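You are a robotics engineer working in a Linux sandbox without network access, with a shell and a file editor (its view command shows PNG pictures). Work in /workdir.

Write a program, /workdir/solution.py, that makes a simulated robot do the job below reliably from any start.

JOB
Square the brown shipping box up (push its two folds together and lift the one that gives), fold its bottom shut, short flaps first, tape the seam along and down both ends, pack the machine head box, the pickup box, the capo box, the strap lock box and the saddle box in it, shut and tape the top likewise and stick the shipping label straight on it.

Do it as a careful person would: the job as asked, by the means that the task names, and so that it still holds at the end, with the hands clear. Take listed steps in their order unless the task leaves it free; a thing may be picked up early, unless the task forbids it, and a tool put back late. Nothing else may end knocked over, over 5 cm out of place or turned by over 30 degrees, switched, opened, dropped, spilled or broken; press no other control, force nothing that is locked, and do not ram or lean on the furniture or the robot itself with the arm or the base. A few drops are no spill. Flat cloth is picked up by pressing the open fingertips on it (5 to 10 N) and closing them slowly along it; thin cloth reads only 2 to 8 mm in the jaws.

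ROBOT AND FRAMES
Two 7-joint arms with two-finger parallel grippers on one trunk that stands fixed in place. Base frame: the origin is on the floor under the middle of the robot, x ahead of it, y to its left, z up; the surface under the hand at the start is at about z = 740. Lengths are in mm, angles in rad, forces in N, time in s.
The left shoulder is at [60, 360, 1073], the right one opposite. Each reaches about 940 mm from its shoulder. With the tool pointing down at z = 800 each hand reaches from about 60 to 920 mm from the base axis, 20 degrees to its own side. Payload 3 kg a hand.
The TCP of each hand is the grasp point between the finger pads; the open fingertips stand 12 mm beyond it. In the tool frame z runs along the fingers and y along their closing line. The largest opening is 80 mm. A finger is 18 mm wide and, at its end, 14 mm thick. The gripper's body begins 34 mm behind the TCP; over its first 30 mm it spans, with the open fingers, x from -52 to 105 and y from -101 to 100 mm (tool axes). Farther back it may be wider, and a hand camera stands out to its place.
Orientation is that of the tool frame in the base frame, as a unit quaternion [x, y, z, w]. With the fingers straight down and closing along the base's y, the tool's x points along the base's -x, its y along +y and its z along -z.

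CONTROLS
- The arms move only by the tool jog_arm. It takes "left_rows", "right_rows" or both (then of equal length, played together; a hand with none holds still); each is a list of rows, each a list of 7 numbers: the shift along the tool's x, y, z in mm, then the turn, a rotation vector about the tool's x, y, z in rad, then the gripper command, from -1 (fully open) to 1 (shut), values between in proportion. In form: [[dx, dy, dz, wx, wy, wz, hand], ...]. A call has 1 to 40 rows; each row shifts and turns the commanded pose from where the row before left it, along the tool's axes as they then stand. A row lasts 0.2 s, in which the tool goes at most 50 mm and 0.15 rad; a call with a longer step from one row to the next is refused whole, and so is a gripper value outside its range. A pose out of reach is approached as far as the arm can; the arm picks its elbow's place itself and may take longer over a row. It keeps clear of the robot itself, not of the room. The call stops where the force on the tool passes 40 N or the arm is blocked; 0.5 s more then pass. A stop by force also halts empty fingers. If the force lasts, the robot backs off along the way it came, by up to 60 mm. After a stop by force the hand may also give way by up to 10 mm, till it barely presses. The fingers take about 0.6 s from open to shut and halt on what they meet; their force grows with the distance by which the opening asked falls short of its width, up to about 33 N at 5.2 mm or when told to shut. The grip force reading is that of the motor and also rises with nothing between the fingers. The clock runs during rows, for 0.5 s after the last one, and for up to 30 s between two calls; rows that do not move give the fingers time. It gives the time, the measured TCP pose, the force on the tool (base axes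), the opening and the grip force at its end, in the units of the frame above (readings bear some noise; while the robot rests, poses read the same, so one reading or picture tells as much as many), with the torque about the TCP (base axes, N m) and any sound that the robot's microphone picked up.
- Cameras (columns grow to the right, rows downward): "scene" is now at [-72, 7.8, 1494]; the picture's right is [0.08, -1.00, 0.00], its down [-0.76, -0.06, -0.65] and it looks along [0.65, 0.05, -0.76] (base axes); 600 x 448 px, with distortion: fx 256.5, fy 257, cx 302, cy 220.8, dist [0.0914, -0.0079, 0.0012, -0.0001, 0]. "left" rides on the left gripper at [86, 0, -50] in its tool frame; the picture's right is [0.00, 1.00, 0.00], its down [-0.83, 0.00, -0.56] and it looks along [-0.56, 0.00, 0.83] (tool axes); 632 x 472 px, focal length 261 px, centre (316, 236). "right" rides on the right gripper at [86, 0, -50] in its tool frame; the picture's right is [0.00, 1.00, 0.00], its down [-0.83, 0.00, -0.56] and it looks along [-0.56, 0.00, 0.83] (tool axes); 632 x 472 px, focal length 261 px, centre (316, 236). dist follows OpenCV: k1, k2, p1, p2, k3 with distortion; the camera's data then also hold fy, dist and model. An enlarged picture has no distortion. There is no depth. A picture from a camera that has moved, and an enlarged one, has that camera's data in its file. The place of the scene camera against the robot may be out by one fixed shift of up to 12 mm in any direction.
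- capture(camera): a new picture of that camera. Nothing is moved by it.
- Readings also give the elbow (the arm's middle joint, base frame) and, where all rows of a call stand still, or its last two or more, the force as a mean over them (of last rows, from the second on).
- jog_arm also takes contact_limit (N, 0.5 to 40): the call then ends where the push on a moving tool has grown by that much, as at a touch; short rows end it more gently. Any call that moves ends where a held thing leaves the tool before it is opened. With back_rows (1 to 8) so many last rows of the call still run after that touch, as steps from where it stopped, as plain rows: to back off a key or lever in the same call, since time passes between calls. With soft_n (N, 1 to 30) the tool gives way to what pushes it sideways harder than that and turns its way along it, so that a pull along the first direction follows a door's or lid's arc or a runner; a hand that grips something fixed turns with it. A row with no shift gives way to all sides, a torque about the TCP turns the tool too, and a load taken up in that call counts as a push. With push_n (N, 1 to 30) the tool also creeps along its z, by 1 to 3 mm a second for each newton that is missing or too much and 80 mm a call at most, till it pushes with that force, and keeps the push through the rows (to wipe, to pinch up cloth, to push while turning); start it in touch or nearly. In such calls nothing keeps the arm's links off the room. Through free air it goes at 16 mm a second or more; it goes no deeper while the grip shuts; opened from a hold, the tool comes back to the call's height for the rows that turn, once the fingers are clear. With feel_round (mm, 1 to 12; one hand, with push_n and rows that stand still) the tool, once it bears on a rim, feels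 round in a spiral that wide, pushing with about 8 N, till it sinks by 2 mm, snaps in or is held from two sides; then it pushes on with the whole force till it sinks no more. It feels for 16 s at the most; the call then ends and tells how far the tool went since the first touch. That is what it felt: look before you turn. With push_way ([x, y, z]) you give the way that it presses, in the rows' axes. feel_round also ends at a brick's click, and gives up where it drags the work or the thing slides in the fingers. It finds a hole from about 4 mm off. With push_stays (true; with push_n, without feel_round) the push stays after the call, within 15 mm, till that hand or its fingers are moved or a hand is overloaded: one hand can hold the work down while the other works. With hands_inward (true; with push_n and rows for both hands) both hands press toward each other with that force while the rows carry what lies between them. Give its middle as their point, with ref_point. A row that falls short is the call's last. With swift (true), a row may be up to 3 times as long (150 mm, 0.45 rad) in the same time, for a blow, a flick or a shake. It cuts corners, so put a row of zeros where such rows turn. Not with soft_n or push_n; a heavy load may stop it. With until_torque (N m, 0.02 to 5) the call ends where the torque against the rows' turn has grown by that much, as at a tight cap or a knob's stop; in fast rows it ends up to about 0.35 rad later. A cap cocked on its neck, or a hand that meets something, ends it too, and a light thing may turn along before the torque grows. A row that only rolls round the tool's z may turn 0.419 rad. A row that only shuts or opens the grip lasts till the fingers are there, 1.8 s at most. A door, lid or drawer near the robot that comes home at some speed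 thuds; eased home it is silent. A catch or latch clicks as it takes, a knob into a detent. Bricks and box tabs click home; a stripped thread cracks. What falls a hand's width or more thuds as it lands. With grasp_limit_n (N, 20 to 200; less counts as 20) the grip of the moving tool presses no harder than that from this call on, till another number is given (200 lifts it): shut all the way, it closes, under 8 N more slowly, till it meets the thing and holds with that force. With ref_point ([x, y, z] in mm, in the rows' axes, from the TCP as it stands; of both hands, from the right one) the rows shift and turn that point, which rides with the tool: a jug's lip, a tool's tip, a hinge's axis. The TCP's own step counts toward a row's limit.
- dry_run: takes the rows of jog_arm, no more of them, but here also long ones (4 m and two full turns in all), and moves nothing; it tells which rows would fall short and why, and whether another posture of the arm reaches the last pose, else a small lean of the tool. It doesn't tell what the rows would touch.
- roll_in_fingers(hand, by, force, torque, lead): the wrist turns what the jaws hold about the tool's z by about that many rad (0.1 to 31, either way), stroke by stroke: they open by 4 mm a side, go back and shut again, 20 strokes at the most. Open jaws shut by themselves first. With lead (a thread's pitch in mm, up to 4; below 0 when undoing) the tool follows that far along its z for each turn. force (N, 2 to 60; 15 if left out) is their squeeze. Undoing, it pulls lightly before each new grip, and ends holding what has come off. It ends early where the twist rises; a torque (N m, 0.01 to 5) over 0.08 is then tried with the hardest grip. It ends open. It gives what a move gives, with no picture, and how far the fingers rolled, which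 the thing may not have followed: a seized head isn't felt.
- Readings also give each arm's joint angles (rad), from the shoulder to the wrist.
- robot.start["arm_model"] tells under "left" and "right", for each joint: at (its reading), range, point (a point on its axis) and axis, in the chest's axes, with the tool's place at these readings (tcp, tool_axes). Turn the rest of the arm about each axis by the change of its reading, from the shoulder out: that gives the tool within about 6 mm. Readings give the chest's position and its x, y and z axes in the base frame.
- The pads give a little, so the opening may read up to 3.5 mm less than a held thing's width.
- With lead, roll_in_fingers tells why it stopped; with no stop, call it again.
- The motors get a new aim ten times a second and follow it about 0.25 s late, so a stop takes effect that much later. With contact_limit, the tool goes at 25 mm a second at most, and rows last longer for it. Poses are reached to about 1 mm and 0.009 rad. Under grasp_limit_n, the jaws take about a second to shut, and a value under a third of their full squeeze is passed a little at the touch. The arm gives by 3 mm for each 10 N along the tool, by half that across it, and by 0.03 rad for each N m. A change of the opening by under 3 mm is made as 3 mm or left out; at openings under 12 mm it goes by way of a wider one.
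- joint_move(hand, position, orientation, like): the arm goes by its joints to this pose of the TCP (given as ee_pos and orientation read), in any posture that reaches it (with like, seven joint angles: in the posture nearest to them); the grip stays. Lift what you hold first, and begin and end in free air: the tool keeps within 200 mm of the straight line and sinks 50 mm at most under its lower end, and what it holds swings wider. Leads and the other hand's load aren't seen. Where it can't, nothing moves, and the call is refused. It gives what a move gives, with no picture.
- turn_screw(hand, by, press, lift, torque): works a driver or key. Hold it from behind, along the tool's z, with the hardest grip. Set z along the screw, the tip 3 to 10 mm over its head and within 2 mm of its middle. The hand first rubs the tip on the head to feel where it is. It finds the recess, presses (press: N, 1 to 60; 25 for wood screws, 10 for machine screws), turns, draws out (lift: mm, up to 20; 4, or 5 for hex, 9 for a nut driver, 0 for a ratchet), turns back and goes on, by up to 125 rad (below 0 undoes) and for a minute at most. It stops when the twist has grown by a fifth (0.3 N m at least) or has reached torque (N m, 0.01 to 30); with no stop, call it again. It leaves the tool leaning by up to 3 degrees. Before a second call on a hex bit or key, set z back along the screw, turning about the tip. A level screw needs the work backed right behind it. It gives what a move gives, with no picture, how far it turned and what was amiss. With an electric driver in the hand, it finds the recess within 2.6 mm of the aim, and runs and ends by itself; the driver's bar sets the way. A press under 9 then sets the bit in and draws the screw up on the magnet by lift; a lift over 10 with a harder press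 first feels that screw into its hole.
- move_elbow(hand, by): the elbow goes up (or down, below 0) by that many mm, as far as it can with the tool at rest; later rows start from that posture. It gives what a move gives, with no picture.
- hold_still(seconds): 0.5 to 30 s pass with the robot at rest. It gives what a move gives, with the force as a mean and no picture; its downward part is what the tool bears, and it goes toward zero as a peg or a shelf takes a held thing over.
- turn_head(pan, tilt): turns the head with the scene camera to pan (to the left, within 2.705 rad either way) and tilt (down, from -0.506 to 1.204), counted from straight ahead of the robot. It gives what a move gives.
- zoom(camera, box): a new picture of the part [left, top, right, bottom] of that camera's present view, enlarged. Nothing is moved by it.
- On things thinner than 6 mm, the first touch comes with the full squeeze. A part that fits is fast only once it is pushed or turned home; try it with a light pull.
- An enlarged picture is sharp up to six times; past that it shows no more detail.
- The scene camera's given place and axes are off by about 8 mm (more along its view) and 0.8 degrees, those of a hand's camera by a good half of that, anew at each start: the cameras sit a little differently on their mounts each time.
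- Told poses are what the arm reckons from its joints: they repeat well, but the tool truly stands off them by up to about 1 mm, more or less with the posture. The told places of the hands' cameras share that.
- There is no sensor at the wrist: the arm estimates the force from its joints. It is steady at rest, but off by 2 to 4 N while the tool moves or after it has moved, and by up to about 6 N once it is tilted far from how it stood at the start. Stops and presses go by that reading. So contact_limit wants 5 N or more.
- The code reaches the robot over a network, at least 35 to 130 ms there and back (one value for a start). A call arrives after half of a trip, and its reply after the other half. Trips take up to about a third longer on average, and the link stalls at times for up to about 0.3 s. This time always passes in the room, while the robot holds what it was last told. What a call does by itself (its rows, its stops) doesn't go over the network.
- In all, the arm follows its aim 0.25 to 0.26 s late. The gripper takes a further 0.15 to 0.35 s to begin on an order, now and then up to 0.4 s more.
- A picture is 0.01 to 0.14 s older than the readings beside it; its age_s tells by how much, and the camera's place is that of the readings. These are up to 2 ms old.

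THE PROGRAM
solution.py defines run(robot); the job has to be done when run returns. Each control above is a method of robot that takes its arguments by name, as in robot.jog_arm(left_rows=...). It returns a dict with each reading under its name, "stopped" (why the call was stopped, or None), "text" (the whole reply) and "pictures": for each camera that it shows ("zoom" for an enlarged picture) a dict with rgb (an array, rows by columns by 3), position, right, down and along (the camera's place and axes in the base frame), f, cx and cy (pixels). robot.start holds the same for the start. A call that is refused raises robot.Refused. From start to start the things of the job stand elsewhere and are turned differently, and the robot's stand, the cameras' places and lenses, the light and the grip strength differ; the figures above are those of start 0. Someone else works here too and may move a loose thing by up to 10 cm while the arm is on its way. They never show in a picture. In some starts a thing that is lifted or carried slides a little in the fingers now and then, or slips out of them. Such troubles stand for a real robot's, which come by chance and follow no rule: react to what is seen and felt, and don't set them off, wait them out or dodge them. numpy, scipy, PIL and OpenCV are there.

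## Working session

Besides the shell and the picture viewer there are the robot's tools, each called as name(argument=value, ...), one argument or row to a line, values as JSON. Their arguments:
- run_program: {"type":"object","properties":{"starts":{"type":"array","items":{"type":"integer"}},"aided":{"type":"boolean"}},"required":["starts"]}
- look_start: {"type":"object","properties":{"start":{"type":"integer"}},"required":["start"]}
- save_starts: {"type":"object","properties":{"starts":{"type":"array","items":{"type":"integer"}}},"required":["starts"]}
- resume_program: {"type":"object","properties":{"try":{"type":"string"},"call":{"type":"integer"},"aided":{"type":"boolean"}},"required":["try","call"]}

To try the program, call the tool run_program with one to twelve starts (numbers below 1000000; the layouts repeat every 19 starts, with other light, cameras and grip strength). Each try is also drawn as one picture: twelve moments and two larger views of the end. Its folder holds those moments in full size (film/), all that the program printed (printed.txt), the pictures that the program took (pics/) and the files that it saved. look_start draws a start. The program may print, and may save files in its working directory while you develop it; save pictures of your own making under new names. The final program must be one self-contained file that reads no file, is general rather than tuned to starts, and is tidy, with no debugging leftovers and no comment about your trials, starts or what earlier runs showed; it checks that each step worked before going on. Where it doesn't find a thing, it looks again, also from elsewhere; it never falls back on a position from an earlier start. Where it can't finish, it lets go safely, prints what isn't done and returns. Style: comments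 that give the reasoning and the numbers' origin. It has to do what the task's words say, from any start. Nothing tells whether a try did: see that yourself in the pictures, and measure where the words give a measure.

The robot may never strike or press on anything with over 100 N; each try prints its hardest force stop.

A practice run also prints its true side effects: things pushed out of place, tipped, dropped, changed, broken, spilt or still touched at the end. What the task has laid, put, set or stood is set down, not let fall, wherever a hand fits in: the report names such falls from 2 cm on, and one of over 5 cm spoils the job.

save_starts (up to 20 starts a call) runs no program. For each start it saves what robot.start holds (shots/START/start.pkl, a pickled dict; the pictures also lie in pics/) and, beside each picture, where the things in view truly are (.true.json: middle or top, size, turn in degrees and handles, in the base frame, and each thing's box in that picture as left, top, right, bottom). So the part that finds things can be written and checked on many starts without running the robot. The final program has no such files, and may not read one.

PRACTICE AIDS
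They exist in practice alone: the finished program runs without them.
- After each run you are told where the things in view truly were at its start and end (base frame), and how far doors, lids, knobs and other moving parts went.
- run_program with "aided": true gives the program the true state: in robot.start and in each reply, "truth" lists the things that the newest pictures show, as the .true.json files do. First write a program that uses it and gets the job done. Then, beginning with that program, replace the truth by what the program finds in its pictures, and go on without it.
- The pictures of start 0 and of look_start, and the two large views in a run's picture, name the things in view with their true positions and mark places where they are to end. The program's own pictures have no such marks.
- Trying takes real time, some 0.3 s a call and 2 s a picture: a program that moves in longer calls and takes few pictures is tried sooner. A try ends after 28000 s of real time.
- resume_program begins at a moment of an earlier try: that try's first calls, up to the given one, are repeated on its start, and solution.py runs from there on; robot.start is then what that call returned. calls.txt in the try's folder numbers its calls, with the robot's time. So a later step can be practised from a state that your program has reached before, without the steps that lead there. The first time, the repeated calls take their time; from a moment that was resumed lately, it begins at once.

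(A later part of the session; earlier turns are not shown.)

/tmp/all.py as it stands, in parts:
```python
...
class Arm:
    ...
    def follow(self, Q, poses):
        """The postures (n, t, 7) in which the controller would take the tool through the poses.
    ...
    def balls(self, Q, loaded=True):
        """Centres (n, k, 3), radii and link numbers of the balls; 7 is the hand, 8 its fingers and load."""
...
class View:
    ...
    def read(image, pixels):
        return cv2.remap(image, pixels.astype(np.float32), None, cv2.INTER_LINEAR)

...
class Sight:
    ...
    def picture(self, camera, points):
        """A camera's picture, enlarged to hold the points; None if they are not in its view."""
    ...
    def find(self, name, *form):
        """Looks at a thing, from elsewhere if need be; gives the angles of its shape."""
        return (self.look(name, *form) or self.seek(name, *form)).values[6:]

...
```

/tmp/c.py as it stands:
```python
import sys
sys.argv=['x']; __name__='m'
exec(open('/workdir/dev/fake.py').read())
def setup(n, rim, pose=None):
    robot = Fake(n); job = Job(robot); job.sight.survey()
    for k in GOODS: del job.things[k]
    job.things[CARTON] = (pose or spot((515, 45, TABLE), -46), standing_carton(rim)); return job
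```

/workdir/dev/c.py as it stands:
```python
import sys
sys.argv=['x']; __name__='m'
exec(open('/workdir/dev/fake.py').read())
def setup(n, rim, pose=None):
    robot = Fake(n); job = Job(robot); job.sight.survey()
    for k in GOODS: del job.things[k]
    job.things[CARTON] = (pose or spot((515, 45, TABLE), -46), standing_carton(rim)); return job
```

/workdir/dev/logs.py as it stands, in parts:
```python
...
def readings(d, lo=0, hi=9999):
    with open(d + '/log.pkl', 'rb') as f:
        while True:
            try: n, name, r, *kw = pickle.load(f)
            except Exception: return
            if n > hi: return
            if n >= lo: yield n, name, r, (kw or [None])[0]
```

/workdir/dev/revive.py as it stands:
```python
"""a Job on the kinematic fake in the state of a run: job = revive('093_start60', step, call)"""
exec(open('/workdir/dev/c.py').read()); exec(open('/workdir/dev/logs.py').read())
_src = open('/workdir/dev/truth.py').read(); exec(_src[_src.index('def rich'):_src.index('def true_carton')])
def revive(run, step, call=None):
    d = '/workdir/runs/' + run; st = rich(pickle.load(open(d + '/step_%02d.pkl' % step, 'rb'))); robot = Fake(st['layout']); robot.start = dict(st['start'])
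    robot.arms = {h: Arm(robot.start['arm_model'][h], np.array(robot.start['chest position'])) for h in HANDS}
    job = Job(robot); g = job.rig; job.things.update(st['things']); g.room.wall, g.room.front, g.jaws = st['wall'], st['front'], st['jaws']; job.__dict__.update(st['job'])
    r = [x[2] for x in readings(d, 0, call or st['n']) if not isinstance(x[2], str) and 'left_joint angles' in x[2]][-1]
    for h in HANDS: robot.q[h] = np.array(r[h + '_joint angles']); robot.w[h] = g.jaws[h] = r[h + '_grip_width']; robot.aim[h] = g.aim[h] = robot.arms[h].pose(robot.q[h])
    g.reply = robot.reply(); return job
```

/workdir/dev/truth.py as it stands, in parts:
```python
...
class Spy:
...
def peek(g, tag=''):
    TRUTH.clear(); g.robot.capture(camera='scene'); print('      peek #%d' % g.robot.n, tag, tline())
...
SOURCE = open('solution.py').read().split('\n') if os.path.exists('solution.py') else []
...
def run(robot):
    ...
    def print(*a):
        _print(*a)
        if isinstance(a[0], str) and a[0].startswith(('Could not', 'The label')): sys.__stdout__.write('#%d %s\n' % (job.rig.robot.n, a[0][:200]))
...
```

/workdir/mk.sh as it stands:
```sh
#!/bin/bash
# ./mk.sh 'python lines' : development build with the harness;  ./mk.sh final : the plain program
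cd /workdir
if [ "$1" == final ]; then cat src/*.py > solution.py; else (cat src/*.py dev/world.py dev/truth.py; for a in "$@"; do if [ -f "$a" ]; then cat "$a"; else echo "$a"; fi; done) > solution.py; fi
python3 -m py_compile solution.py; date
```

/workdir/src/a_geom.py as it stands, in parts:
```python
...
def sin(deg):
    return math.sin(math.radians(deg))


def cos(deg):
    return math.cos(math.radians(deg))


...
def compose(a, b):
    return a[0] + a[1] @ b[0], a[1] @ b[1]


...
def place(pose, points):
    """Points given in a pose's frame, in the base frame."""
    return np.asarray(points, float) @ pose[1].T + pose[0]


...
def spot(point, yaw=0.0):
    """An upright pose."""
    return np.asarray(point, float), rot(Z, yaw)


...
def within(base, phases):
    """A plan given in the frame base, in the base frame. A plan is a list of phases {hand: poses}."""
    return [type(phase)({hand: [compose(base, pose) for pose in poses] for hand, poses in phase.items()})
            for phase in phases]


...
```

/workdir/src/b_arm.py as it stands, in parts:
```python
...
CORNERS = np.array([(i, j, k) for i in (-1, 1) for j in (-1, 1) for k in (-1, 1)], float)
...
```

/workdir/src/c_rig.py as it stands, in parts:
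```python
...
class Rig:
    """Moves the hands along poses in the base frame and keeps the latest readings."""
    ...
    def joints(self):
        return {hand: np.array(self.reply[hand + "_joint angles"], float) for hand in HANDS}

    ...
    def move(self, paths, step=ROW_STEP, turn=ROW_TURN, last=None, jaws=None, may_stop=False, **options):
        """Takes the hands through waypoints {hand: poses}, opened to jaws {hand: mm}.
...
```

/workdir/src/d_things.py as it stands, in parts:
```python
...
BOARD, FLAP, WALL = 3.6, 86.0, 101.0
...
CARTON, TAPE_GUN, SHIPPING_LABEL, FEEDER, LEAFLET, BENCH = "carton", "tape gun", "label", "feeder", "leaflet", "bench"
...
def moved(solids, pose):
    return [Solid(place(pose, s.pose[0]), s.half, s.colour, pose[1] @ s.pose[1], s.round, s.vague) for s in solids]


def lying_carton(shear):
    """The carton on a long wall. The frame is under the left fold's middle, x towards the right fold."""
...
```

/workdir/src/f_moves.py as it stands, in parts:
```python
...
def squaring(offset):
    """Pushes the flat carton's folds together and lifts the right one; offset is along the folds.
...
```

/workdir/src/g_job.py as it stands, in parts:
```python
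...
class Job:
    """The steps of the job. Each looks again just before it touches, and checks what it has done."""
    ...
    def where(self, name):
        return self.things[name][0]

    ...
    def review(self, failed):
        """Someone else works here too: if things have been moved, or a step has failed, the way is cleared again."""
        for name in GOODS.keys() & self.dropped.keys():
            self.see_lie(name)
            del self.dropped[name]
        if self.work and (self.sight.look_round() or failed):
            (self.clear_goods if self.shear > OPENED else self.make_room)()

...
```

```bash
cd /workdir; cat dev/logs.py; cat > /tmp/sq88.py <<'EOF'
exec(open('/workdir/dev/revive.py').read())
import glob, re, pickle
def analyse(run):
    tr = open('/workdir/runs/%s/trace.txt' % run).read()
    m = re.search(r'== step 2 .*?\n\s+plan \((-?\d+),\) (\S+).*?#(\d+) move\(down', tr, re.S)
    if not m: return
    off, res, call = int(m.group(1)), m.group(2), int(m.group(3))
    job = revive(run, 2, call); g = job.rig
    pose = job.where(CARTON)
    ph = within(pose, squaring(off))
    arm = g.planner.arms['left']
    start = [(2, -2), (2, 0), (2, 2), (2, 4), (3, 4), (4, 4), (5, 4), (6, 4), (6, 6), (6, 8), (6, 9), (6, 9)]
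    shears = [a for a, _ in start] + [*range(8, 20, 2), *range(20, 102, 3)] + list(range(96, 34, -4))
    poses = (ph[3]['left'] + ph[4]['left'])[:len(shears)]
    tr_, _ = arm.follow(g.joints()['left'][None], poses)
    c, r, link = arm.balls(tr_[0])
    out = []
    for k, s in enumerate(shears):
        n = len(shears) - 16
        shift = max(0, BOARD * sin(s - 6) - 0.5, *((x * sin(s) - z * cos(s) + BOARD) / sin(s) for x, z in ((36.8, 61), (32.9, 98))))
        if k >= n: shift = max(shift, np.interp(s, [36, 65], [0, 42]))
        sol = moved(lying_carton(s), compose(pose, spot((shift, 0, 0))))
        gaps = np.min([x.gaps(c[k]) for x in sol], axis=0) - r
        out.append((s, *[gaps[link == l].min() for l in (4, 5, 6)], np.argmin(np.where(link < 7, gaps, 99))))
    out = np.array(out); k = np.argmin(out[:, 1:4].min(1))
    lean = re.findall(r'#(\d+) jog_arm \[\'(the \w+ forearm leant[^\']*)', tr[:tr.find('== step 3')])
    print(run, 'L%d' % (int(run.split('start')[1]) % 19), off, res, 'min', out[:, 1:4].min(0).round(), 'at', out[k, 0], 'ball', out[k, 4], 'q', tr_[0][k].round(2), lean)
    return out
for d in sorted(glob.glob('/workdir/runs/09[2-6]_*') + glob.glob('/workdir/runs/100_*')):
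    try: analyse(d.split('/')[-1])
    except Exception as e: print(d, repr(e)[:80])
EOF
timeout 550 python3 /tmp/sq88.py
```

```text
import pickle, glob, numpy as np
np.set_printoptions(precision=2, suppress=True, linewidth=200)
def readings(d, lo=0, hi=9999):
    with open(d + '/log.pkl', 'rb') as f:
        while True:
            try: n, name, r, *kw = pickle.load(f)
            except Exception: return
            if n > hi: return
            if n >= lo: yield n, name, r, (kw or [None])[0]
092_start60 L3 0 0.7 min [-1.  4. -1.] at 101.0 ball 17.0 q [ 0.09  0.48  0.06  2.41  0.33  0.24 -1.75] []
092_start62 L5 0 1.5 min [-1.  4. -1.] at 89.0 ball 11.0 q [-0.17  0.6   0.29  2.21 -0.16  0.39 -1.71] []
092_start63 L6 0 1.4 min [-2.  4. -1.] at 89.0 ball 11.0 q [-0.03  0.49  0.15  2.42  0.15  0.23 -1.62] []
092_start68 L11 25 0.5 min [ 1. -2. -1.] at 98.0 ball 14.0 q [ 1.85  1.41 -1.2   2.77  1.95  1.34 -2.08] []
092_start72 L15 -25 0.8 min [-2.  4. -1.] at 89.0 ball 11.0 q [-0.1   0.39  0.25  2.69  0.17  0.07 -1.65] []
092_start73 L16 0 0.6 min [-1.  4. -1.] at 101.0 ball 17.0 q [-0.04  0.49  0.1   2.43  0.24  0.18 -1.29] []
092_start74 L17 0 1.0 min [-3.  4. -1.] at 92.0 ball 11.0 q [-0.16  0.38  0.28  2.73  0.06  0.04 -1.54] []
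092_start75 L18 -25 0.6 min [-2.  4. -1.] at 95.0 ball 11.0 q [-0.01  0.51  0.14  2.39  0.15  0.22 -1.4 ] []
093_start60 L3 0 0.7 min [-1.  4. -1.] at 101.0 ball 17.0 q [ 0.09  0.49  0.06  2.41  0.32  0.24 -1.75] []
093_start62 L5 0 1.5 min [-1.  4. -1.] at 89.0 ball 11.0 q [-0.16  0.6   0.28  2.21 -0.15  0.39 -1.72] []
093_start63 L6 0 1.4 min [-2.  4. -1.] at 89.0 ball 11.0 q [-0.04  0.49  0.15  2.42  0.15  0.23 -1.62] []
093_start68 L11 25 0.3 min [ 1. -2. -1.] at 98.0 ball 14.0 q [-1.34 -1.29  1.94  2.76  1.91  1.23 -2.12] []
093_start72 L15 -25 0.8 min [-2.  4. -1.] at 89.0 ball 11.0 q [-0.09  0.38  0.25  2.69  0.18  0.07 -1.66] []
093_start73 L16 0 0.6 min [-0.  4. -1.] at 101.0 ball 17.0 q [-0.05  0.49  0.12  2.43  0.21  0.18 -1.27] []
093_start74 L17 0 0.9 min [-2.  4. -1.] at 92.0 ball 11.0 q [-0.14  0.37  0.27  2.73  0.14  0.04 -1.6 ] []
093_start75 L18 -25 0.6 min [-3.  4. -1.] at 95.0 ball 11.0 q [ 0.04  0.51  0.1   2.38  0.24  0.23 -1.46] []
096_start57 L0 0 1.5 min [-3.  4. -1.] at 92.0 ball 11.0 q [ 0.1   0.43  0.13  2.55  0.32  0.13 -1.54] []
096_start58 L1 0 1.5 min [-3.  4. -1.] at 92.0 ball 11.0 q [-0.22  0.47  0.33  2.51 -0.22  0.21 -1.57] []
096_start59 L2 0 0.9 min [-2.  4. -1.] at 89.0 ball 11.0 q [-0.52  0.45  0.36  2.57 -0.29  0.19 -1.66] []
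096_start61 L4 0 1.3 min [-3.  4. -1.] at 92.0 ball 11.0 q [-0.07  0.49  0.18  2.42  0.09  0.23 -1.57] []
096_start62 L5 0 1.5 min [-1.  4. -1.] at 101.0 ball 17.0 q [-0.11  0.59  0.24  2.21 -0.08  0.38 -1.77] []
096_start64 L7 0 0.6 min [-2.  4. -1.] at 92.0 ball 11.0 q [-0.04  0.49  0.16  2.42  0.13  0.23 -1.6 ] []
096_start73 L16 0 0.6 min [ 1.  4. -1.] at 101.0 ball 17.0 q [-0.07  0.49  0.13  2.43  0.18  0.17 -1.24] [('103', 'the left forearm leant on something, up to 7 N')]
096_start74 L17 0 0.9 min [-2.  4. -1.] at 92.0 ball 11.0 q [-0.13  0.37  0.27  2.73  0.16  0.04 -1.61] []
100_start82 L6 0 1.4 min [-2.  4. -1.] at 89.0 ball 11.0 q [ 0.01  0.49  0.12  2.42  0.21  0.23 -1.66] []
100_start84 L8 0 0.8 min [-3.  4. -1.] at 92.0 ball 11.0 q [-0.15  0.38  0.27  2.73  0.11  0.04 -1.57] [('74', 'the left forearm leant on something, up to 5 N')]
100_start85 L9 25 0.4 min [-3.  4. -1.] at 92.0 ball 11.0 q [-0.2   0.36  0.31  2.8   0.22 -0.03 -1.52] [('97', 'the left forearm leant on something, up to 8 N'), ('98', 'the left forearm leant on something, up to 21 N')]
100_start86 L10 0 1.4 min [-3.  4. -1.] at 92.0 ball 11.0 q [-0.11  0.49  0.21  2.42  0.03  0.22 -1.52] []
100_start88 L12 25 -0.3 min [-1.  4. -1.] at 89.0 ball 11.0 q [-0.17  0.34  0.34  2.83  0.28 -0.03 -1.72] [('77', 'the left forearm leant on something, up to 53 N')]
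100_start89 L13 -25 1.5 min [-2.  4. -1.] at 89.0 ball 11.0 q [-0.07  0.42  0.22  2.59  0.12  0.14 -1.64] []
100_start90 L14 0 0.7 min [-1.  4. -1.] at 89.0 ball 11.0 q [ 0.06  0.49  0.08  2.41  0.28  0.24 -1.72] []
100_start91 L15 -25 0.8 min [-3.  4. -1.] at 92.0 ball 11.0 q [-0.14  0.39  0.27  2.69  0.06  0.07 -1.56] []
```

```bash
cd /workdir; grep -n "== step 5" -A24 runs/100_start89/trace.txt | cut -c1-210; for r in 100_start90 100_start91 100_start86 100_start84 100_start85 096_start57 096_start58 096_start59 096_start61 096_start64; do echo $r; grep -h "move(bend\|move(push, step=8" runs/$r/trace.txt | cut -c45-150; done; sed -n 1,60p src/a_geom.py
```

```text
51:== step 5 at call 109, clock 166, real 540: fold its bottom shut
52-   plan (-1,) 0.5
53-   179 #121 key = self.ready({key: within(befo l F[ 0.8 -0.1 -1.9] d[0.1 0.2 0.5] T0.06 w50.4 | r F[-2.3 -0.8 -0.2] d[ 0.1 -0.2  0.1] T-0.09 w0.0
54-   look #124 carton slr share 0.91 of 3157 moved [-0.2  0.6] -0.1  ERR [1.7 1.1] -0.5 BOX [431.0, -18.0, 877.0] y-44.0 t90 lw:89.6 rw:89.6 2s
55-   182 #125 move(chain([over, down]), step=25) l F[-0.6 -1.  -0.5] d[-0.  -0.3 -0.1] T-0.10 w50.4 | r F[-1.6  0.3 -0.1] d[ 0.1 -0.6  0.1] T-0.06 w0.0
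56-   184 #126 if not take({"left": BOARD}):      l F[ 0.3 -0.9 -1.3] d[-0.2 -0.3  0.3] T-0.08 w3.5
57-   187 #127 move(bend, step=8, turn=0.06)      l F[-1.1 -1.3  2.5] d[ 1.  -0.2  0.1] T-0.25 w3.5
58-   193 #128 move(push, step=8)                 r F[ 5.5 -6.3 24.8] d[ 5.9 -3.6 10.4] T-0.17 w0.0
59-   194 #129 grip({"left": 80})                 l F[-0.3 -3.3 -0.6] d[ 0.2  0.2 -0.6] T0.11 w79.8 | r F[ 0.3 -0.6 12.3] d[ 1.8 -0.4  4.8] T-0.16 w0.0
60-   200 #130 move(hook, step=10)                l F[-0.6  0.8  6. ] d[ 1.  -0.3  1.9] T0.05 w79.6
61-   202 #131 move(across, step=25, jaws={"right r F[-1.3  2.3  0.6] d[-0.1 -0.  -0. ] T-0.36 w40.0
62-   203 #132 move(inward, step=15)              l F[-2.   2.   6.8] d[0.2 0.1 2.1] T0.04 w79.8 | r F[ 1.1 -3.6  3.2] d[ 1.8 -2.4  1.1] T-0.09 w39.8
63-   205 #133 if not take({"right": BOARD}):     l F[-2.1 -0.1  5.9] d[-0.2 -1.3  2.3] T-0.08 w79.8 | r F[ 0.6 -0.7  0.6] d[ 0.9 -0.6  0.3] T-0.35 w0.0
64-Could not fold its bottom shut: the long flap is not in the fingers.
65-   208 #135 self.grip({hand: min(80, self.open l F[-2.   0.5  5.6] d[ 0.1 -0.9  2.3] T-0.17 w79.8 | r F[-1.5 -1.9  0.4] d[ 0.1 -1.2  0.7] T-0.25 w20.0
66-   209 #136 self.move({hand: [shifted(self.aim l F[-2.2  0.4  5.8] d[ 0.2 -0.9  2.2] T-0.17 w79.8 | r F[-2.3  0.4 -0.2] d[-0.6  0.   0.6] T-0.24 w20.0
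67-   210 #137 self.move({hand: [shifted(self.aim r F[-1.6  0.4  0.2] d[0.2 0.1 0.6] T-0.36 w20.0
68-   211 #138 self.grip({hand: min(80, self.open l F[-1.3  0.1  4.9] d[ 0.2 -0.9  2.1] T-0.16 w79.8
69-   213 #139 self.move({hand: [shifted(self.aim l F[ 0.1 -2.4 -2.7] d[ 0.2 -0.1  0.1] T-0.10 w79.8
70-   214 #140 self.move({hand: [shifted(self.aim l F[ 1.  -1.3 -2.4] d[ 0.4 -0.3 -0.8] T-0.04 w79.8
71-   plan (-1,) 0.5
72-   246 #157 key = self.ready({key: within(befo l F[ 0.4  1.3 -0.7] d[ 0.5  0.  -0. ] T-0.07 w49.7 | r F[-1.5  1.9 -0.1] d[ 0.4  0.2 -0. ] T-0.03 w0.0
73-   look #160 carton UNSEEN ['scene', 'left', 'right']
74-   look #166 carton UNSEEN ['scene']
75-   look #167 carton UNSEEN ['scene']
100_start90
   l F[-1.2 -0.6 -1.7] d[ 0.3 -0.4  0. ] T-0.21 w3.2
   r F[0.6 0.7 6.2] d[0.2 0.2 2.9] T-0.30 w0.0
   l F[ 0.5  2.7 -3.4] d[ 0.   0.3 -0.8] T-0.33 w3.5
   l F[-0.9  3.5 -3.5] d[-0.5  0.2 -1. ] T-0.27 w3.5 | r F[ 0.4 -0.4  6.4] d[0.9 1.3 3.7] T-0.37 w0.0
100_start91
   l F[-3.1  1.5  3.6] d[ 0.7  0.3 -0.3] T-0.49 w3.2
   l F[-3.8  0.5  5.4] d[ 0.3  0.3 -0.2] T-0.50 w3.2 | r F[ 0.7 -1.4  5.4] d[0.6 0.1 3.6] T0.31 w0.0
   l F[-3.   2.4  4.3] d[ 0.1 -0.3 -0.6] T-0.69 w3.5
   r F[ 1.5 -0.2  3.9] d[0.5 0.5 3.3] T0.46 w0.0
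100_start86
   l F[-0.1  2.6 -0.4] d[-0.1 -0.4  0.2] T-0.31 w3.2
   l F[-1.8  6.4 -0.6] d[-0.9  0.5 -0.9] T-0.11 w3.2 | r F[ 3.2 -4.7 23.7] d[ 3.9 -1.9  9.5] T-0.32 w0.0
   l F[-0.3 -0.4 -0.5] d[ 0.4  0.4 -0.8] T-0.09 w3.2
   r F[-0.5  1.4  9.6] d[ 0.2 -0.1  3.4] T-0.66 w0.0
100_start84
   l F[-1.5 -2.5  0.4] d[-0.3 -0.4  0. ] T-0.06 w3.2
   r F[ 2.1 -0.5 10.3] d[0.8 0.5 4.4] T-0.09 w0.0
   l F[ 0.1 -1.6 -0.1] d[ 0.5  0.5 -0.2] T0.12 w3.2
   r F[ 3.1 -2.1  7.6] d[-0.1  0.7  3.1] T0.04 w0.0
100_start85
   l F[-1.4  1.6  3.3] d[ 0.4 -0.4 -0.3] T-0.29 w3.5
   l F[-5.3  5.5 -0.1] d[-0.4  0.5 -0.9] T-0.36 w3.5 | r F[ 5.  -6.4 23.4] d[ 2.9 -1.4  9. ] T-0.16 w0.0
   l F[-2.9  2.6  0.1] d[-0.  -0.1 -0.4] T-0.56 w3.5
   r F[ 1.2 -3.   9.8] d[ 0.7 -0.4  3. ] T-0.23 w0.0
096_start57
   l F[-1.9  3.6  0.6] d[0.7 0.  0.2] T-0.66 w3.4
   l F[-2.7  4.6  0.6] d[0.1 0.2 0.1] T-0.38 w3.4 | r F[-1.9  1.5  9. ] d[0.1 0.4 3.3] T-0.14 w0.0
   l F[-1.8  4.1 -0.5] d[ 0.2  0.2 -0.4] T-0.52 w3.4
   r F[-1.4  0.6  8.5] d[ 0.7 -0.1  2.8] T-0.09 w0.0
096_start58
   l F[ 1.2 -0.6 -1.3] d[ 0.3  0.  -0.2] T-0.09 w3.2 | r F[1.6 4.8 1. ] d[0.5 0.2 0.5] T-0.18 w0.0
   r F[1.5 3.1 8.3] d[ 0.4 -0.1  2.7] T-0.40 w0.0
   l F[-0.4  0.6  1.3] d[ 0.1  0.2 -0.2] T-0.32 w3.2
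   r F[4.  3.4 8.5] d[0.8 0.4 3.1] T-0.35 w0.0
096_start59
   l F[-0.6  1.9  0.9] d[ 0.1 -0.  -0.5] T-0.36 w3.4
   r F[-0.9  1.7  6.8] d[-0.3 -0.1  2.5] T0.03 w0.0
   l F[ 0.4  3.9 -0.2] d[-0.3 -0.1 -0.3] T-0.60 w3.4
   r F[-0.6  3.8  7.4] d[0.8 0.2 2.7] T-0.17 w0.0
096_start61
   l F[2.3 0.  0.9] d[ 0.4 -0.2 -0.1] T0.02 w3.4
   r F[1.4 1.3 5.1] d[-0.2  0.6  2. ] T-0.01 w0.0
   l F[ 1.6  0.  -0.4] d[ 0.4 -0.4 -0.4] T0.02 w3.4
   r F[2.4 0.  7. ] d[ 0.7 -0.3  2.9] T-0.07 w0.0
096_start64
   l F[-1.2 -0.2  1.4] d[0.7 0.1 0.1] T-0.36 w3.4
   r F[1.9 0.3 6.7] d[0.1 0.9 2.5] T0.08 w0.0
   l F[-1.7  1.4  0.3] d[0.6 0.  0. ] T-0.35 w3.4
   r F[3.  0.3 8.3] d[ 0.5 -0.   3.2] T-0.12 w0.0
"""Erect a shipping carton, tape it, pack five small boxes in it, close it and label it.

Lengths are in mm and angles in degrees, except joint angles and the robot's rows (rad).
A pose is a pair (position, rotation matrix) in the base frame.
"""
import math
import re
from collections import namedtuple
from contextlib import contextmanager, suppress

import cv2
import numpy as np
from scipy.spatial.transform import Rotation

X, Y, Z = np.eye(3)
HANDS = ("left", "right")
ORIGIN = (np.zeros(3), np.eye(3))
TABLE = 740.0   # the bench's top, as the task gives it


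class Failed(Exception):
    """A step did not work out; the text says what was seen or felt."""


# ---------------------------------------------------------------- geometry

def unit(v):
    v = np.asarray(v, float)
    return v / np.linalg.norm(v)


def sin(deg):
    return math.sin(math.radians(deg))


def cos(deg):
    return math.cos(math.radians(deg))


def wrap(deg, period=360.0):
    return (deg + period / 2) % period - period / 2


def heading(v):
    return math.degrees(math.atan2(v[1], v[0]))


def slope(deg):
    """The direction that rises by deg from x."""
    return np.array([cos(deg), 0.0, sin(deg)])


def rot(axis, deg):
    return Rotation.from_rotvec(unit(axis) * math.radians(deg)).as_matrix()


def frame(z, x):
    """The rotation whose z axis is z and whose x axis comes nearest to x."""
    z = unit(z)
    x = unit(np.asarray(x, float) - z * np.dot(x, z))
```

```bash
cd /workdir; for r in 100_start90 100_start91 100_start86 100_start84 100_start85 096_start57 096_start58 096_start59 096_start61 096_start64 100_start82 096_start74 096_start62 096_start73; do echo $r $(awk '/== step 5/{f=1} f&&/plan/{p=$2} f&&/look.*carton/{sub(/.*ERR/,"ERR"); l=$0} f&&/move\(push/{sub(/.*r F/,"F"); print p, l, $0; exit}' runs/$r/trace.txt); done
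cat > /tmp/t.py <<'EOF'
_traced = Rig.move
def split(g, paths, *a, **k):
    src = SOURCE[sys._getframe(1).f_lineno - 1]
    if 'rig.move(push, step=8)' in src:
        P = paths['right']
        for part in (P[:3], P[3:5], P[5:7], P[7:9], P[9:11], P[11:13], P[13:15], P[15:]):
            _traced(g, {'right': part}, *a, **k); peek(g, 'push')
            c = JOB.where(CARTON); pts = place(c, CORNERS * [130, 100, 90] + [0, 0, 190])
            JOB.sight.picture('scene', pts)
        return None
    r = _traced(g, paths, *a, **k)
    if any(w in src for w in ('(bend', '(hook', '(across', '(inward')): peek(g, src.strip()[:20])
    return r
Rig.move = split
def once(job, what, step, *a):
    try: step(*a); return True
    except Failed as e: print('Could not', e); return False
Job.do = lambda job, what, step, *a: (job.review(False), once(job, what, step, *a))[1]
EOF
./mk.sh 'UNTIL=5' 'FROM=((100,89),5)' /tmp/t.py
```

```text
100_start90 (-1,) ERR [ 0.1 -0.7] 0.5 BOX [451.0, -16.0, 877.0] y-46.0 t90 lw:89.7 rw:89.7 4s F[0.6 0.7 6.2] d[0.2 0.2 2.9] T-0.30 w0.0
100_start91 (-1,) ERR [ 0.5 -1.5] -0.4 BOX [450.0, -16.0, 877.0] y-47.0 t90 lw:90.1 rw:90.1 5s F[ 0.7 -1.4 5.4] d[0.6 0.1 3.6] T0.31 w0.0
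100_start86 (-1,) ERR [-0.1 -1. ] 0.3 BOX [452.0, -16.0, 877.0] y-45.0 t90 lw:89.2 rw:89.2 4s F[ 3.2 -4.7 23.7] d[ 3.9 -1.9 9.5] T-0.32 w0.0
100_start84 (-1,) ERR [ 1.3 -0.7] 0.2 BOX [455.0, -21.0, 877.0] y-42.0 t90 lw:89.5 rw:89.5 4s F[ 2.1 -0.5 10.3] d[0.8 0.5 4.4] T-0.09 w0.0
100_start85 (-1,) ERR [ 1. -0.5] 0.6 BOX [452.0, -16.0, 877.0] y-46.0 t90 lw:89.7 rw:89.7 3s F[ 5. -6.4 23.4] d[ 2.9 -1.4 9. ] T-0.16 w0.0
096_start57 (-1,) ERR [-0.3 -1.3] 0.3 BOX [455.0, -21.0, 877.0] y-42.0 t90 lw:89.6 rw:89.6 4s F[-1.9 1.5 9. ] d[0.1 0.4 3.3] T-0.14 w0.0
096_start58 (-1,) ERR [ 1.2 -1.2] 0.1 BOX [451.0, -17.0, 877.0] y-46.0 t90 lw:89.9 rw:89.9 3s F[1.5 3.1 8.3] d[ 0.4 -0.1 2.7] T-0.40 w0.0
096_start59 (-1,) ERR [-1.1 -0.3] -0.3 BOX [429.0, -19.0, 877.0] y-44.0 t90 lw:89.9 rw:89.9 2s F[-0.9 1.7 6.8] d[-0.3 -0.1 2.5] T0.03 w0.0
096_start61 (-1,) ERR [ 1.1 -0.4] -0.2 BOX [430.0, -19.0, 877.0] y-44.0 t90 lw:90.1 rw:90.1 3s F[1.4 1.3 5.1] d[-0.2 0.6 2. ] T-0.01 w0.0
096_start64 (-1,) ERR [ 0.8 -1.3] 0.4 BOX [451.0, -16.0, 877.0] y-46.0 t90 lw:90.2 rw:90.2 3s F[1.9 0.3 6.7] d[0.1 0.9 2.5] T0.08 w0.0
100_start82 (-1,) ERR [ 1.5 -0.1] -0.6 BOX [430.0, -20.0, 877.0] y-44.0 t90 lw:89.9 rw:89.9 3s F[1.8 1.5 4.5] d[0. 0.5 3.1] T0.33 w0.0
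096_start74 (-1,) ERR [ 0.8 -1.8] 0.4 BOX [451.0, -16.0, 877.0] y-46.0 t90 lw:89.7 rw:89.7 3s F[-0.7 0. 10.6] d[ 0.5 -0.2 3.9] T-0.20 w0.0
096_start62 (-1,) ERR [ 0.8 -0.4] -0.2 BOX [457.0, -20.0, 877.0] y-42.0 t90 lw:89.8 rw:89.8 4s F[ 0.8 -0.2 9.5] d[0.6 0.7 2.8] T0.02 w0.0
096_start73 (-1,) ERR [-0.1 -0.7] 0.3 BOX [536.0, -5.0, 877.0] y-57.0 t90 bbf:-3.8 lw:90.4 rw:90.4 5s F[ 0.3 -1.4 7. ] d[0.5 0.2 4.1] T0.21 w0.0
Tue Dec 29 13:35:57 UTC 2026
```

resume_program(
  try="runs/100_start89",
  call=109,
  aided=true,
)

```text
start 89: the program ran to its end; ended at 240 s after 67 calls; force stops 0; side effects: none; picture: runs/101_start89/film.png
truly, at the start (base frame, mm): brown shipping box middle [497.0, 162.0, 742.0], turned -94.0 degrees; machine head box middle [616.0, 475.0, 759.0], turned 23.0 degrees; brown shipping box inside top [453.0, 166.0, 829.0], turned -94.0 degrees; pickup box middle [463.0, 466.0, 758.0], turned -49.0 degrees; capo box middle [633.0, 337.0, 754.0], turned 42.0 degrees; strap lock box middle [793.0, 187.0, 755.0], turned -173.0 degrees; saddle box middle [739.0, 86.0, 752.0], turned 167.0 degrees; shipping label middle [584.0, -392.0, 815.0], turned -126.0 degrees; brown shipping box back top flap middle [578.0, -16.0, 752.0], turned to 0.0 degrees (shut 90.0, open 0.0); brown shipping box back wall middle [484.0, -9.0, 752.0], turned to 178.0 degrees (shut 90.0, open 0.0); red tape gun middle [565.0, -198.0, 769.0], turned 4.0 degrees; brown shipping box left bottom flap middle [409.0, 198.0, 749.0], turned to 0.0 degrees (shut 90.0, open 0.0); brown shipping box front top flap middle [591.0, 155.0, 742.0], turned to 0.0 degrees (shut 90.0, open 0.0); brown shipping box left top flap middle [589.0, 185.0, 749.0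], turned to 0.0 degrees (shut 90.0, open 0.0); brown shipping box left wall middle [499.0, 191.0, 749.0], turned to 2.0 degrees (shut 90.0, open 0.0); brown shipping box front bottom flap middle [403.0, 169.0, 742.0], turned to 0.0 degrees (shut 90.0, open 0.0)
truly, at the end (base frame, mm): brown shipping box middle [432.0, -20.0, 877.0], turned -43.0 degrees; machine head box middle [616.0, 475.0, 759.0], turned 23.0 degrees; pickup box middle [463.0, 466.0, 758.0], turned -49.0 degrees; capo box middle [633.0, 337.0, 754.0], turned 42.0 degrees; strap lock box middle [793.0, 187.0, 755.0], turned -173.0 degrees; saddle box middle [739.0, 86.0, 752.0], turned 167.0 degrees; shipping label middle [584.0, -392.0, 815.0], turned -126.0 degrees; brown shipping box right bottom flap middle [546.0, -6.0, 927.0], turned to 86.6 degrees (shut 90.0, open 0.0); brown shipping box right wall middle [578.0, -36.0, 877.0], turned to 89.9 degrees (shut 90.0, open 0.0); brown shipping box front bottom flap middle [452.0, 1.0, 961.0], turned to 41.2 degrees (shut 90.0, open 0.0); brown shipping box back bottom flap middle [533.0, 87.0, 961.0], turned to 41.2 degrees (shut 90.0, open 0.0); brown shipping box left bottom flap middle [439.0, 94.0, 927.0], turned to 86.6 degrees (shut 90.0, open 0.0); brown shipping box right top flap middle [577.0, -36.0, 787.0], turned to 0.6 degrees (shut 90.0, open 0.0); brown shipping box back wall middle [553.0, 108.0, 877.0], turned to 90.1 degrees (shut 90.0, open 0.0); red tape gun middle [565.0, -198.0, 769.0], turned 4.0 degrees; brown shipping box left wall middle [407.0, 124.0, 877.0], turned to 89.9 degrees (shut 90.0, open 0.0)
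truly, parts that move: brown shipping box back top flap turns from 90 (shut) to 0 (open) degrees: 0 at the start, 0 to 1.6 on the way, 1.5 at the end; brown shipping box back wall turns from 90 (shut) to 0 (open) degrees: 178 at the start, 82.6 to 178 on the way, 90.1 at the end; brown shipping box left bottom flap turns from 90 (shut) to 0 (open) degrees: 0 at the start, 0 to 90 on the way, 86.6 at the end; brown shipping box front top flap turns from 90 (shut) to 0 (open) degrees: 0 at the start, 0 to 1.9 on the way, 1 at the end; brown shipping box left top flap turns from 90 (shut) to 0 (open) degrees: 0 at the start, -0.9 to 0 on the way, -0.9 at the end; brown shipping box left wall turns from 90 (shut) to 0 (open) degrees: 2 at the start, 2 to 97.4 on the way, 89.9 at the end; brown shipping box front bottom flap turns from 90 (shut) to 0 (open) degrees: 0 at the start, -0.2 to 87.7 on the way, 41.2 at the end; brown shipping box back bottom flap turns from 90 (shut) to 0 (open) degrees: 0 at the start, -8.9 to 87.6 on the way, 41.2 at the end
```

```bash
cd /workdir; sed -n 1,45p runs/101_start89/trace.txt | cut -c1-200; ls runs/101_start89/pics | head -40
```

```text
resumed at clock 165.9 saved 165.5
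== step 5 at call 109, clock 166, real 0: fold its bottom shut
   plan (-1,) 0.5
   179 #122 r = _traced(g, paths, *a, **k)     l F[ 1.8  0.4 -3.7] d[ 0.1 -0.5 -0.3] T0.07 w50.4 | r F[-1.6  0.3 -0.3] d[-0.5  0.2  0.2] T-0.21 w0.0
   look #125 carton slr share 0.89 of 3181 moved [-0.3  0.8] -0.1  ERR [1.7 1. ] -0.5 BOX [431.0, -18.0, 877.0] y-44.0 t90 lw:89.6 rw:89.6 2s
   182 #126 r = _traced(g, paths, *a, **k)     l F[ 0.1 -0.3  0.4] d[-0.3  0.   0.1] T0.03 w50.4 | r F[-1.  -0.1  0.9] d[-0.5  0.  -0.2] T-0.42 w0.0
   184 #127 r = _traced(g, paths, *a, **k)     l F[-0.2 -0.8  0.5] d[-0.6  0.  -0.1] T0.07 w3.5
   187 #128 r = _traced(g, paths, *a, **k)     l F[-1.5 -1.3  0.1] d[ 0.2 -0.3  0. ] T-0.22 w3.5
      peek #129 rig.move(bend, step= BOX [436.0, -17.0, 877.0] y-41.0 t90 lbf:31.8 lw:87.9 rw:87.9
   189 #130 _traced(g, {'right': part}, *a, ** r F[ 1.3  0.6 -1. ] d[ 1.2 -1.   0.4] T-0.15 w0.0
      peek #131 push BOX [435.0, -15.0, 878.0] y-41.0 t90 lbf:32.7 lw:87.8 rbf:11.1 rw:87.8
   190 #133 _traced(g, {'right': part}, *a, ** r F[ 1.1 -2.4  1.8] d[ 0.9 -1.   0.7] T-0.23 w0.0
      peek #134 push BOX [435.0, -14.0, 877.0] y-41.0 t90 lbf:32.8 lw:87.3 rbf:21.9 rw:87.3
   192 #136 _traced(g, {'right': part}, *a, ** r F[ 1.9 -0.7  6.5] d[0.5 0.  2.8] T-0.18 w0.0
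      peek #137 push BOX [435.0, -14.0, 878.0] y-41.0 t90 lbf:32.6 lw:87.3 rbf:33.3 rw:87.3
   193 #139 _traced(g, {'right': part}, *a, ** r F[-0.8 -0.9  7.8] d[0.3 0.2 3.3] T-0.13 w0.0
      peek #140 push BOX [435.0, -15.0, 878.0] y-41.0 t90 lbf:32.5 lw:87.3 rbf:43.6 rw:87.3
   194 #142 _traced(g, {'right': part}, *a, ** r F[-1.   0.3  8.5] d[0.1 0.3 3.7] T-0.22 w0.0
      peek #143 push BOX [435.0, -15.0, 878.0] y-41.0 t90 lbf:32.4 lw:87.3 rbf:53.4 rw:87.3
   195 #145 _traced(g, {'right': part}, *a, ** r F[-2.1  0.6  9. ] d[-0.   1.   3.8] T-0.25 w0.0
      peek #146 push BOX [435.0, -15.0, 878.0] y-41.0 t90 lbf:32.4 lw:87.2 rbf:63.9 rw:87.2
   196 #148 _traced(g, {'right': part}, *a, ** r F[ 0.4 -2.4  9. ] d[ 1.8 -0.4  4.4] T-0.05 w0.0
      peek #149 push BOX [435.0, -14.0, 877.0] y-41.0 t90 lbf:32.6 lw:87.3 rbf:71.3 rw:87.3
   198 #151 _traced(g, {'right': part}, *a, ** r F[-0.8  0.2  9.9] d[0.5 0.1 4.4] T-0.26 w0.0
      peek #152 push BOX [435.0, -15.0, 878.0] y-41.0 t90 lbf:32.5 lw:87.6 rbf:82.7 rw:87.6
   200 #154 r = _traced(g, paths, *a, **k)     l F[ 0.3 -3.5 -0.4] d[-0.4  0.4 -0.4] T0.23 w79.6 | r F[-1.2  0.6  7.4] d[0.4 0.6 3.2] T-0.34 w0.0
   205 #155 r = _traced(g, paths, *a, **k)     l F[-0.8  0.7  6.6] d[ 0.7 -0.6  1.8] T0.15 w79.6
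      peek #156 rig.move(hook, step= BOX [436.0, -16.0, 877.0] y-41.0 t90 lbf:89.8 lw:87.8 rbf:89.6
   207 #157 r = _traced(g, paths, *a, **k)     l F[-1.1  0.6  5.7] d[ 0.7 -0.7  1.7] T0.05 w79.6 | r F[-2.5  1.3  1. ] d[ 0.2 -0.1  0.4] T-0.32 w40.0
      peek #158 rig.move(across, ste BOX [436.0, -16.0, 877.0] y-41.0 t90 lbf:89.9 lw:87.8 rbf:89.6
   209 #159 r = _traced(g, paths, *a, **k)     r F[-1.7 -1.1 -0.2] d[0.4 0.7 0.6] T-0.01 w40.0
      peek #160 rig.move(inward, ste BOX [436.0, -16.0, 877.0] y-41.0 t90 lbf:90 lw:87.8 rbf:89.7
   211 #161 r = _traced(g, paths, *a, **k)     r F[-2.2  0.7  0.7] d[0.4 0.5 0.9] T-0.26 w3.5
   216 #162 r = _traced(g, paths, *a, **k)     r F[-2.5 -0.7  1.3] d[-0.3 -0.3  0.2] T-0.27 w3.5
   218 #163 r = _traced(g, paths, *a, **k)     l F[ 2.2 -1.1 -1. ] d[-0.1  0.3  0.2] T0.10 w79.6
   plan 0 1.1
   224 #166 r = _traced(g, paths, *a, **k)     l F[-0.8  1.6  1. ] d[-0.   0.   0.6] T-0.29 w79.6
   228 #167 r = _traced(g, paths, *a, **k)     l F[-0.3  1.1  8.3] d[ 1.1 -0.6  4.3] T-0.24 w79.8
      peek #168 rig.move(hook, step= BOX [432.0, -20.0, 877.0] y-43.0 t90 bbf:56.3 fbf:57.2 lbf:88 lw:89.6 rbf:88
   230 #169 r = _traced(g, paths, *a, **k)     l F[-0.6  0.8  8.8] d[ 0.9 -0.7  4.4] T-0.17 w80.0 | r F[-3.1  0.7 -1.5] d[-0.4 -0.7 -0.1] T-0.09 w12.4
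   231 #170 r = _traced(g, paths, *a, **k)     l F[-1.5  1.1  9.7] d[ 0.9 -0.7  4.4] T-0.15 w80.0 | r F[-2.7  2.1  0.3] d[-0.6 -0.5 -0.4] T-0.22 w12.4
   233 #171 r = _traced(g, paths, *a, **k)     l F[ 0.2  1.5 14.4] d[ 0.7 -2.   6.6] T-0.01 w78.2
   235 #172 r = _traced(g, paths, *a, **k)     l F[-0.1  1.1 -2.6] d[ 0.5 -0.4 -0.3] T-0.37 w79.6
   look #175 carton slr share 0.79 of 3114 moved [ 1.7 -0. ] 0.1 [41.1 40.6] ERR [0.2 0.2] 0.5 BOX [432.0, -20.0, 877.0] y-43.0 t90 bbf:41.2 fbf:41.2 lbf:86.6 lw:89.9 rbf:86.6 rw:89.9 6s
      peek #176 end BOX [432.0, -20.0, 877.0] y-43.0 t90 bbf:41.2 fbf:41.2 lbf:86.6 lw:89.9 rbf:86.6 rw:89.9
129_zoom.json
129_zoom.png
130_zoom.json
130_zoom.png
131_zoom.json
131_zoom.png
132_zoom.json
132_zoom.png
133_zoom.json
133_zoom.png
134_zoom.json
134_zoom.png
135_zoom.json
135_zoom.png
136_zoom.json
136_zoom.png
137_zoom.json
137_zoom.png
144_zoom.json
144_zoom.png
145_zoom.json
145_zoom.png
146_zoom.json
146_zoom.png
151_scene.json
151_scene.png
153_scene.json
153_scene.png
154_zoom.json
154_zoom.png
156_scene.json
156_scene.png
157_zoom.json
157_zoom.png
159_scene.json
159_scene.png
160_zoom.json
160_zoom.png
162_scene.json
162_scene.png
```

```bash
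cd /workdir; ls runs/101_start89/pics/*.png | tr '\n' ' ' | sed 's#runs/101_start89/pics/##g'; python3 - <<'EOF'
exec(open('/workdir/dev/logs.py').read())
import cv2
ims=[]
for n,name,r,kw in readings('/workdir/runs/101_start89'):
    if isinstance(r,str): continue
    if 'truth' in r and r.get('pictures'):
        print(n, name, {t['name'][19:]:t.get('now') for t in r['truth'] if 'bottom flap' in t['name']})
    if name=='zoom' and n in (132,141,147,153):
        ims.append(cv2.imdecode(np.frombuffer(r['pictures']['zoom']['rgb'],np.uint8),1)[...,::-1])
cv2.imwrite('/tmp/m.png', np.vstack([np.hstack(ims[:2]),np.hstack(ims[2:])]))
EOF
```

```text
129_zoom.png 130_zoom.png 131_zoom.png 132_zoom.png 133_zoom.png 134_zoom.png 135_zoom.png 136_zoom.png 137_zoom.png 144_zoom.png 145_zoom.png 146_zoom.png 151_scene.png 153_scene.png 154_zoom.png 156_scene.png 157_zoom.png 159_scene.png 160_zoom.png 162_scene.png 163_zoom.png 165_scene.png 166_zoom.png 168_scene.png 169_zoom.png 171_scene.png 172_zoom.png 174_scene.png 175_zoom.png 178_scene.png 180_scene.png 182_scene.png 191_scene.png 196_zoom.png 197_zoom.png 198_zoom.png 199_scene.png 110 zoom {'right bottom flap': 0.3, 'left bottom flap': 0.3, 'front bottom flap': 0.0, 'back bottom flap': 0.5}
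111 zoom {'right bottom flap': 0.3, 'left bottom flap': 0.3, 'front bottom flap': 0.0, 'back bottom flap': 0.5}
112 zoom {'left bottom flap': 0.3, 'front bottom flap': 0.0, 'back bottom flap': 0.5}
113 zoom {'left bottom flap': 0.3, 'front bottom flap': 0.0, 'back bottom flap': 0.5}
114 zoom {'left bottom flap': 0.3, 'front bottom flap': 0.0, 'back bottom flap': 0.5}
115 zoom {'left bottom flap': 0.3, 'front bottom flap': 0.0, 'back bottom flap': 0.5}
116 zoom {'right bottom flap': 0.3, 'left bottom flap': 0.3, 'front bottom flap': 0.0, 'back bottom flap': 0.5}
117 zoom {'right bottom flap': 0.3, 'left bottom flap': 0.3, 'front bottom flap': 0.0, 'back bottom flap': 0.5}
123 zoom {'right bottom flap': 0.3, 'left bottom flap': 0.3, 'front bottom flap': 0.0, 'back bottom flap': 0.5}
124 zoom {'right bottom flap': 0.3, 'left bottom flap': 0.3, 'front bottom flap': 0.0, 'back bottom flap': 0.5}
125 zoom {'right bottom flap': 0.3, 'left bottom flap': 0.3, 'front bottom flap': 0.0, 'back bottom flap': 0.5}
129 capture {'left bottom flap': 31.8, 'right bottom flap': 0.3, 'front bottom flap': 0.0, 'back bottom flap': 0.5}
131 capture {'left bottom flap': 32.7, 'right bottom flap': 11.1, 'front bottom flap': 0.0, 'back bottom flap': 0.5}
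132 zoom {'left bottom flap': 32.7, 'right bottom flap': 11.1, 'front bottom flap': 0.0, 'back bottom flap': 0.5}
134 capture {'left bottom flap': 32.8, 'right bottom flap': 21.9, 'front bottom flap': 0.0, 'back bottom flap': 0.5}
135 zoom {'left bottom flap': 32.8, 'right bottom flap': 21.8, 'front bottom flap': 0.0, 'back bottom flap': 0.5}
137 capture {'left bottom flap': 32.6, 'right bottom flap': 33.3, 'front bottom flap': 0.0, 'back bottom flap': 0.5}
138 zoom {'left bottom flap': 32.6, 'right bottom flap': 33.3, 'front bottom flap': 0.0, 'back bottom flap': 0.5}
140 capture {'right bottom flap': 43.6, 'left bottom flap': 32.5, 'front bottom flap': 0.0, 'back bottom flap': 0.5}
141 zoom {'right bottom flap': 43.6, 'left bottom flap': 32.5, 'front bottom flap': 0.0, 'back bottom flap': 0.5}
143 capture {'right bottom flap': 53.4, 'left bottom flap': 32.4, 'front bottom flap': 0.0, 'back bottom flap': 0.1}
144 zoom {'right bottom flap': 53.4, 'left bottom flap': 32.4, 'front bottom flap': 0.0, 'back bottom flap': 0.1}
146 capture {'right bottom flap': 63.9, 'left bottom flap': 32.4, 'front bottom flap': 0.0, 'back bottom flap': -0.6}
147 zoom {'right bottom flap': 64.0, 'left bottom flap': 32.4, 'front bottom flap': 0.0, 'back bottom flap': -0.6}
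149 capture {'right bottom flap': 71.3, 'left bottom flap': 32.6, 'front bottom flap': 0.0, 'back bottom flap': -1.2}
150 zoom {'right bottom flap': 71.3, 'left bottom flap': 32.6, 'front bottom flap': 0.0, 'back bottom flap': -1.2}
152 capture {'right bottom flap': 82.7, 'left bottom flap': 32.5, 'front bottom flap': 0.0, 'back bottom flap': -1.5}
153 zoom {'right bottom flap': 82.8, 'left bottom flap': 32.5, 'front bottom flap': 0.0, 'back bottom flap': -1.5}
156 capture {'right bottom flap': 89.6, 'left bottom flap': 89.8, 'front bottom flap': 0.0, 'back bottom flap': -1.5}
158 capture {'left bottom flap': 89.9, 'right bottom flap': 89.6, 'front bottom flap': 0.0, 'back bottom flap': -1.5}
160 capture {'left bottom flap': 90.0, 'right bottom flap': 89.7, 'front bottom flap': 0.0, 'back bottom flap': -1.5}
168 capture {'right bottom flap': 88.0, 'back bottom flap': 56.3, 'front bottom flap': 57.2, 'left bottom flap': 88.0}
173 zoom {'right bottom flap': 86.6, 'front bottom flap': 41.2, 'back bottom flap': 41.2, 'left bottom flap': 86.6}
174 zoom {'right bottom flap': 86.6, 'front bottom flap': 41.2, 'back bottom flap': 41.2, 'left bottom flap': 86.6}
175 zoom {'right bottom flap': 86.6, 'front bottom flap': 41.2, 'back bottom flap': 41.2, 'left bottom flap': 86.6}
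176 capture {'right bottom flap': 86.6, 'front bottom flap': 41.2, 'back bottom flap': 41.2, 'left bottom flap': 86.6}
```

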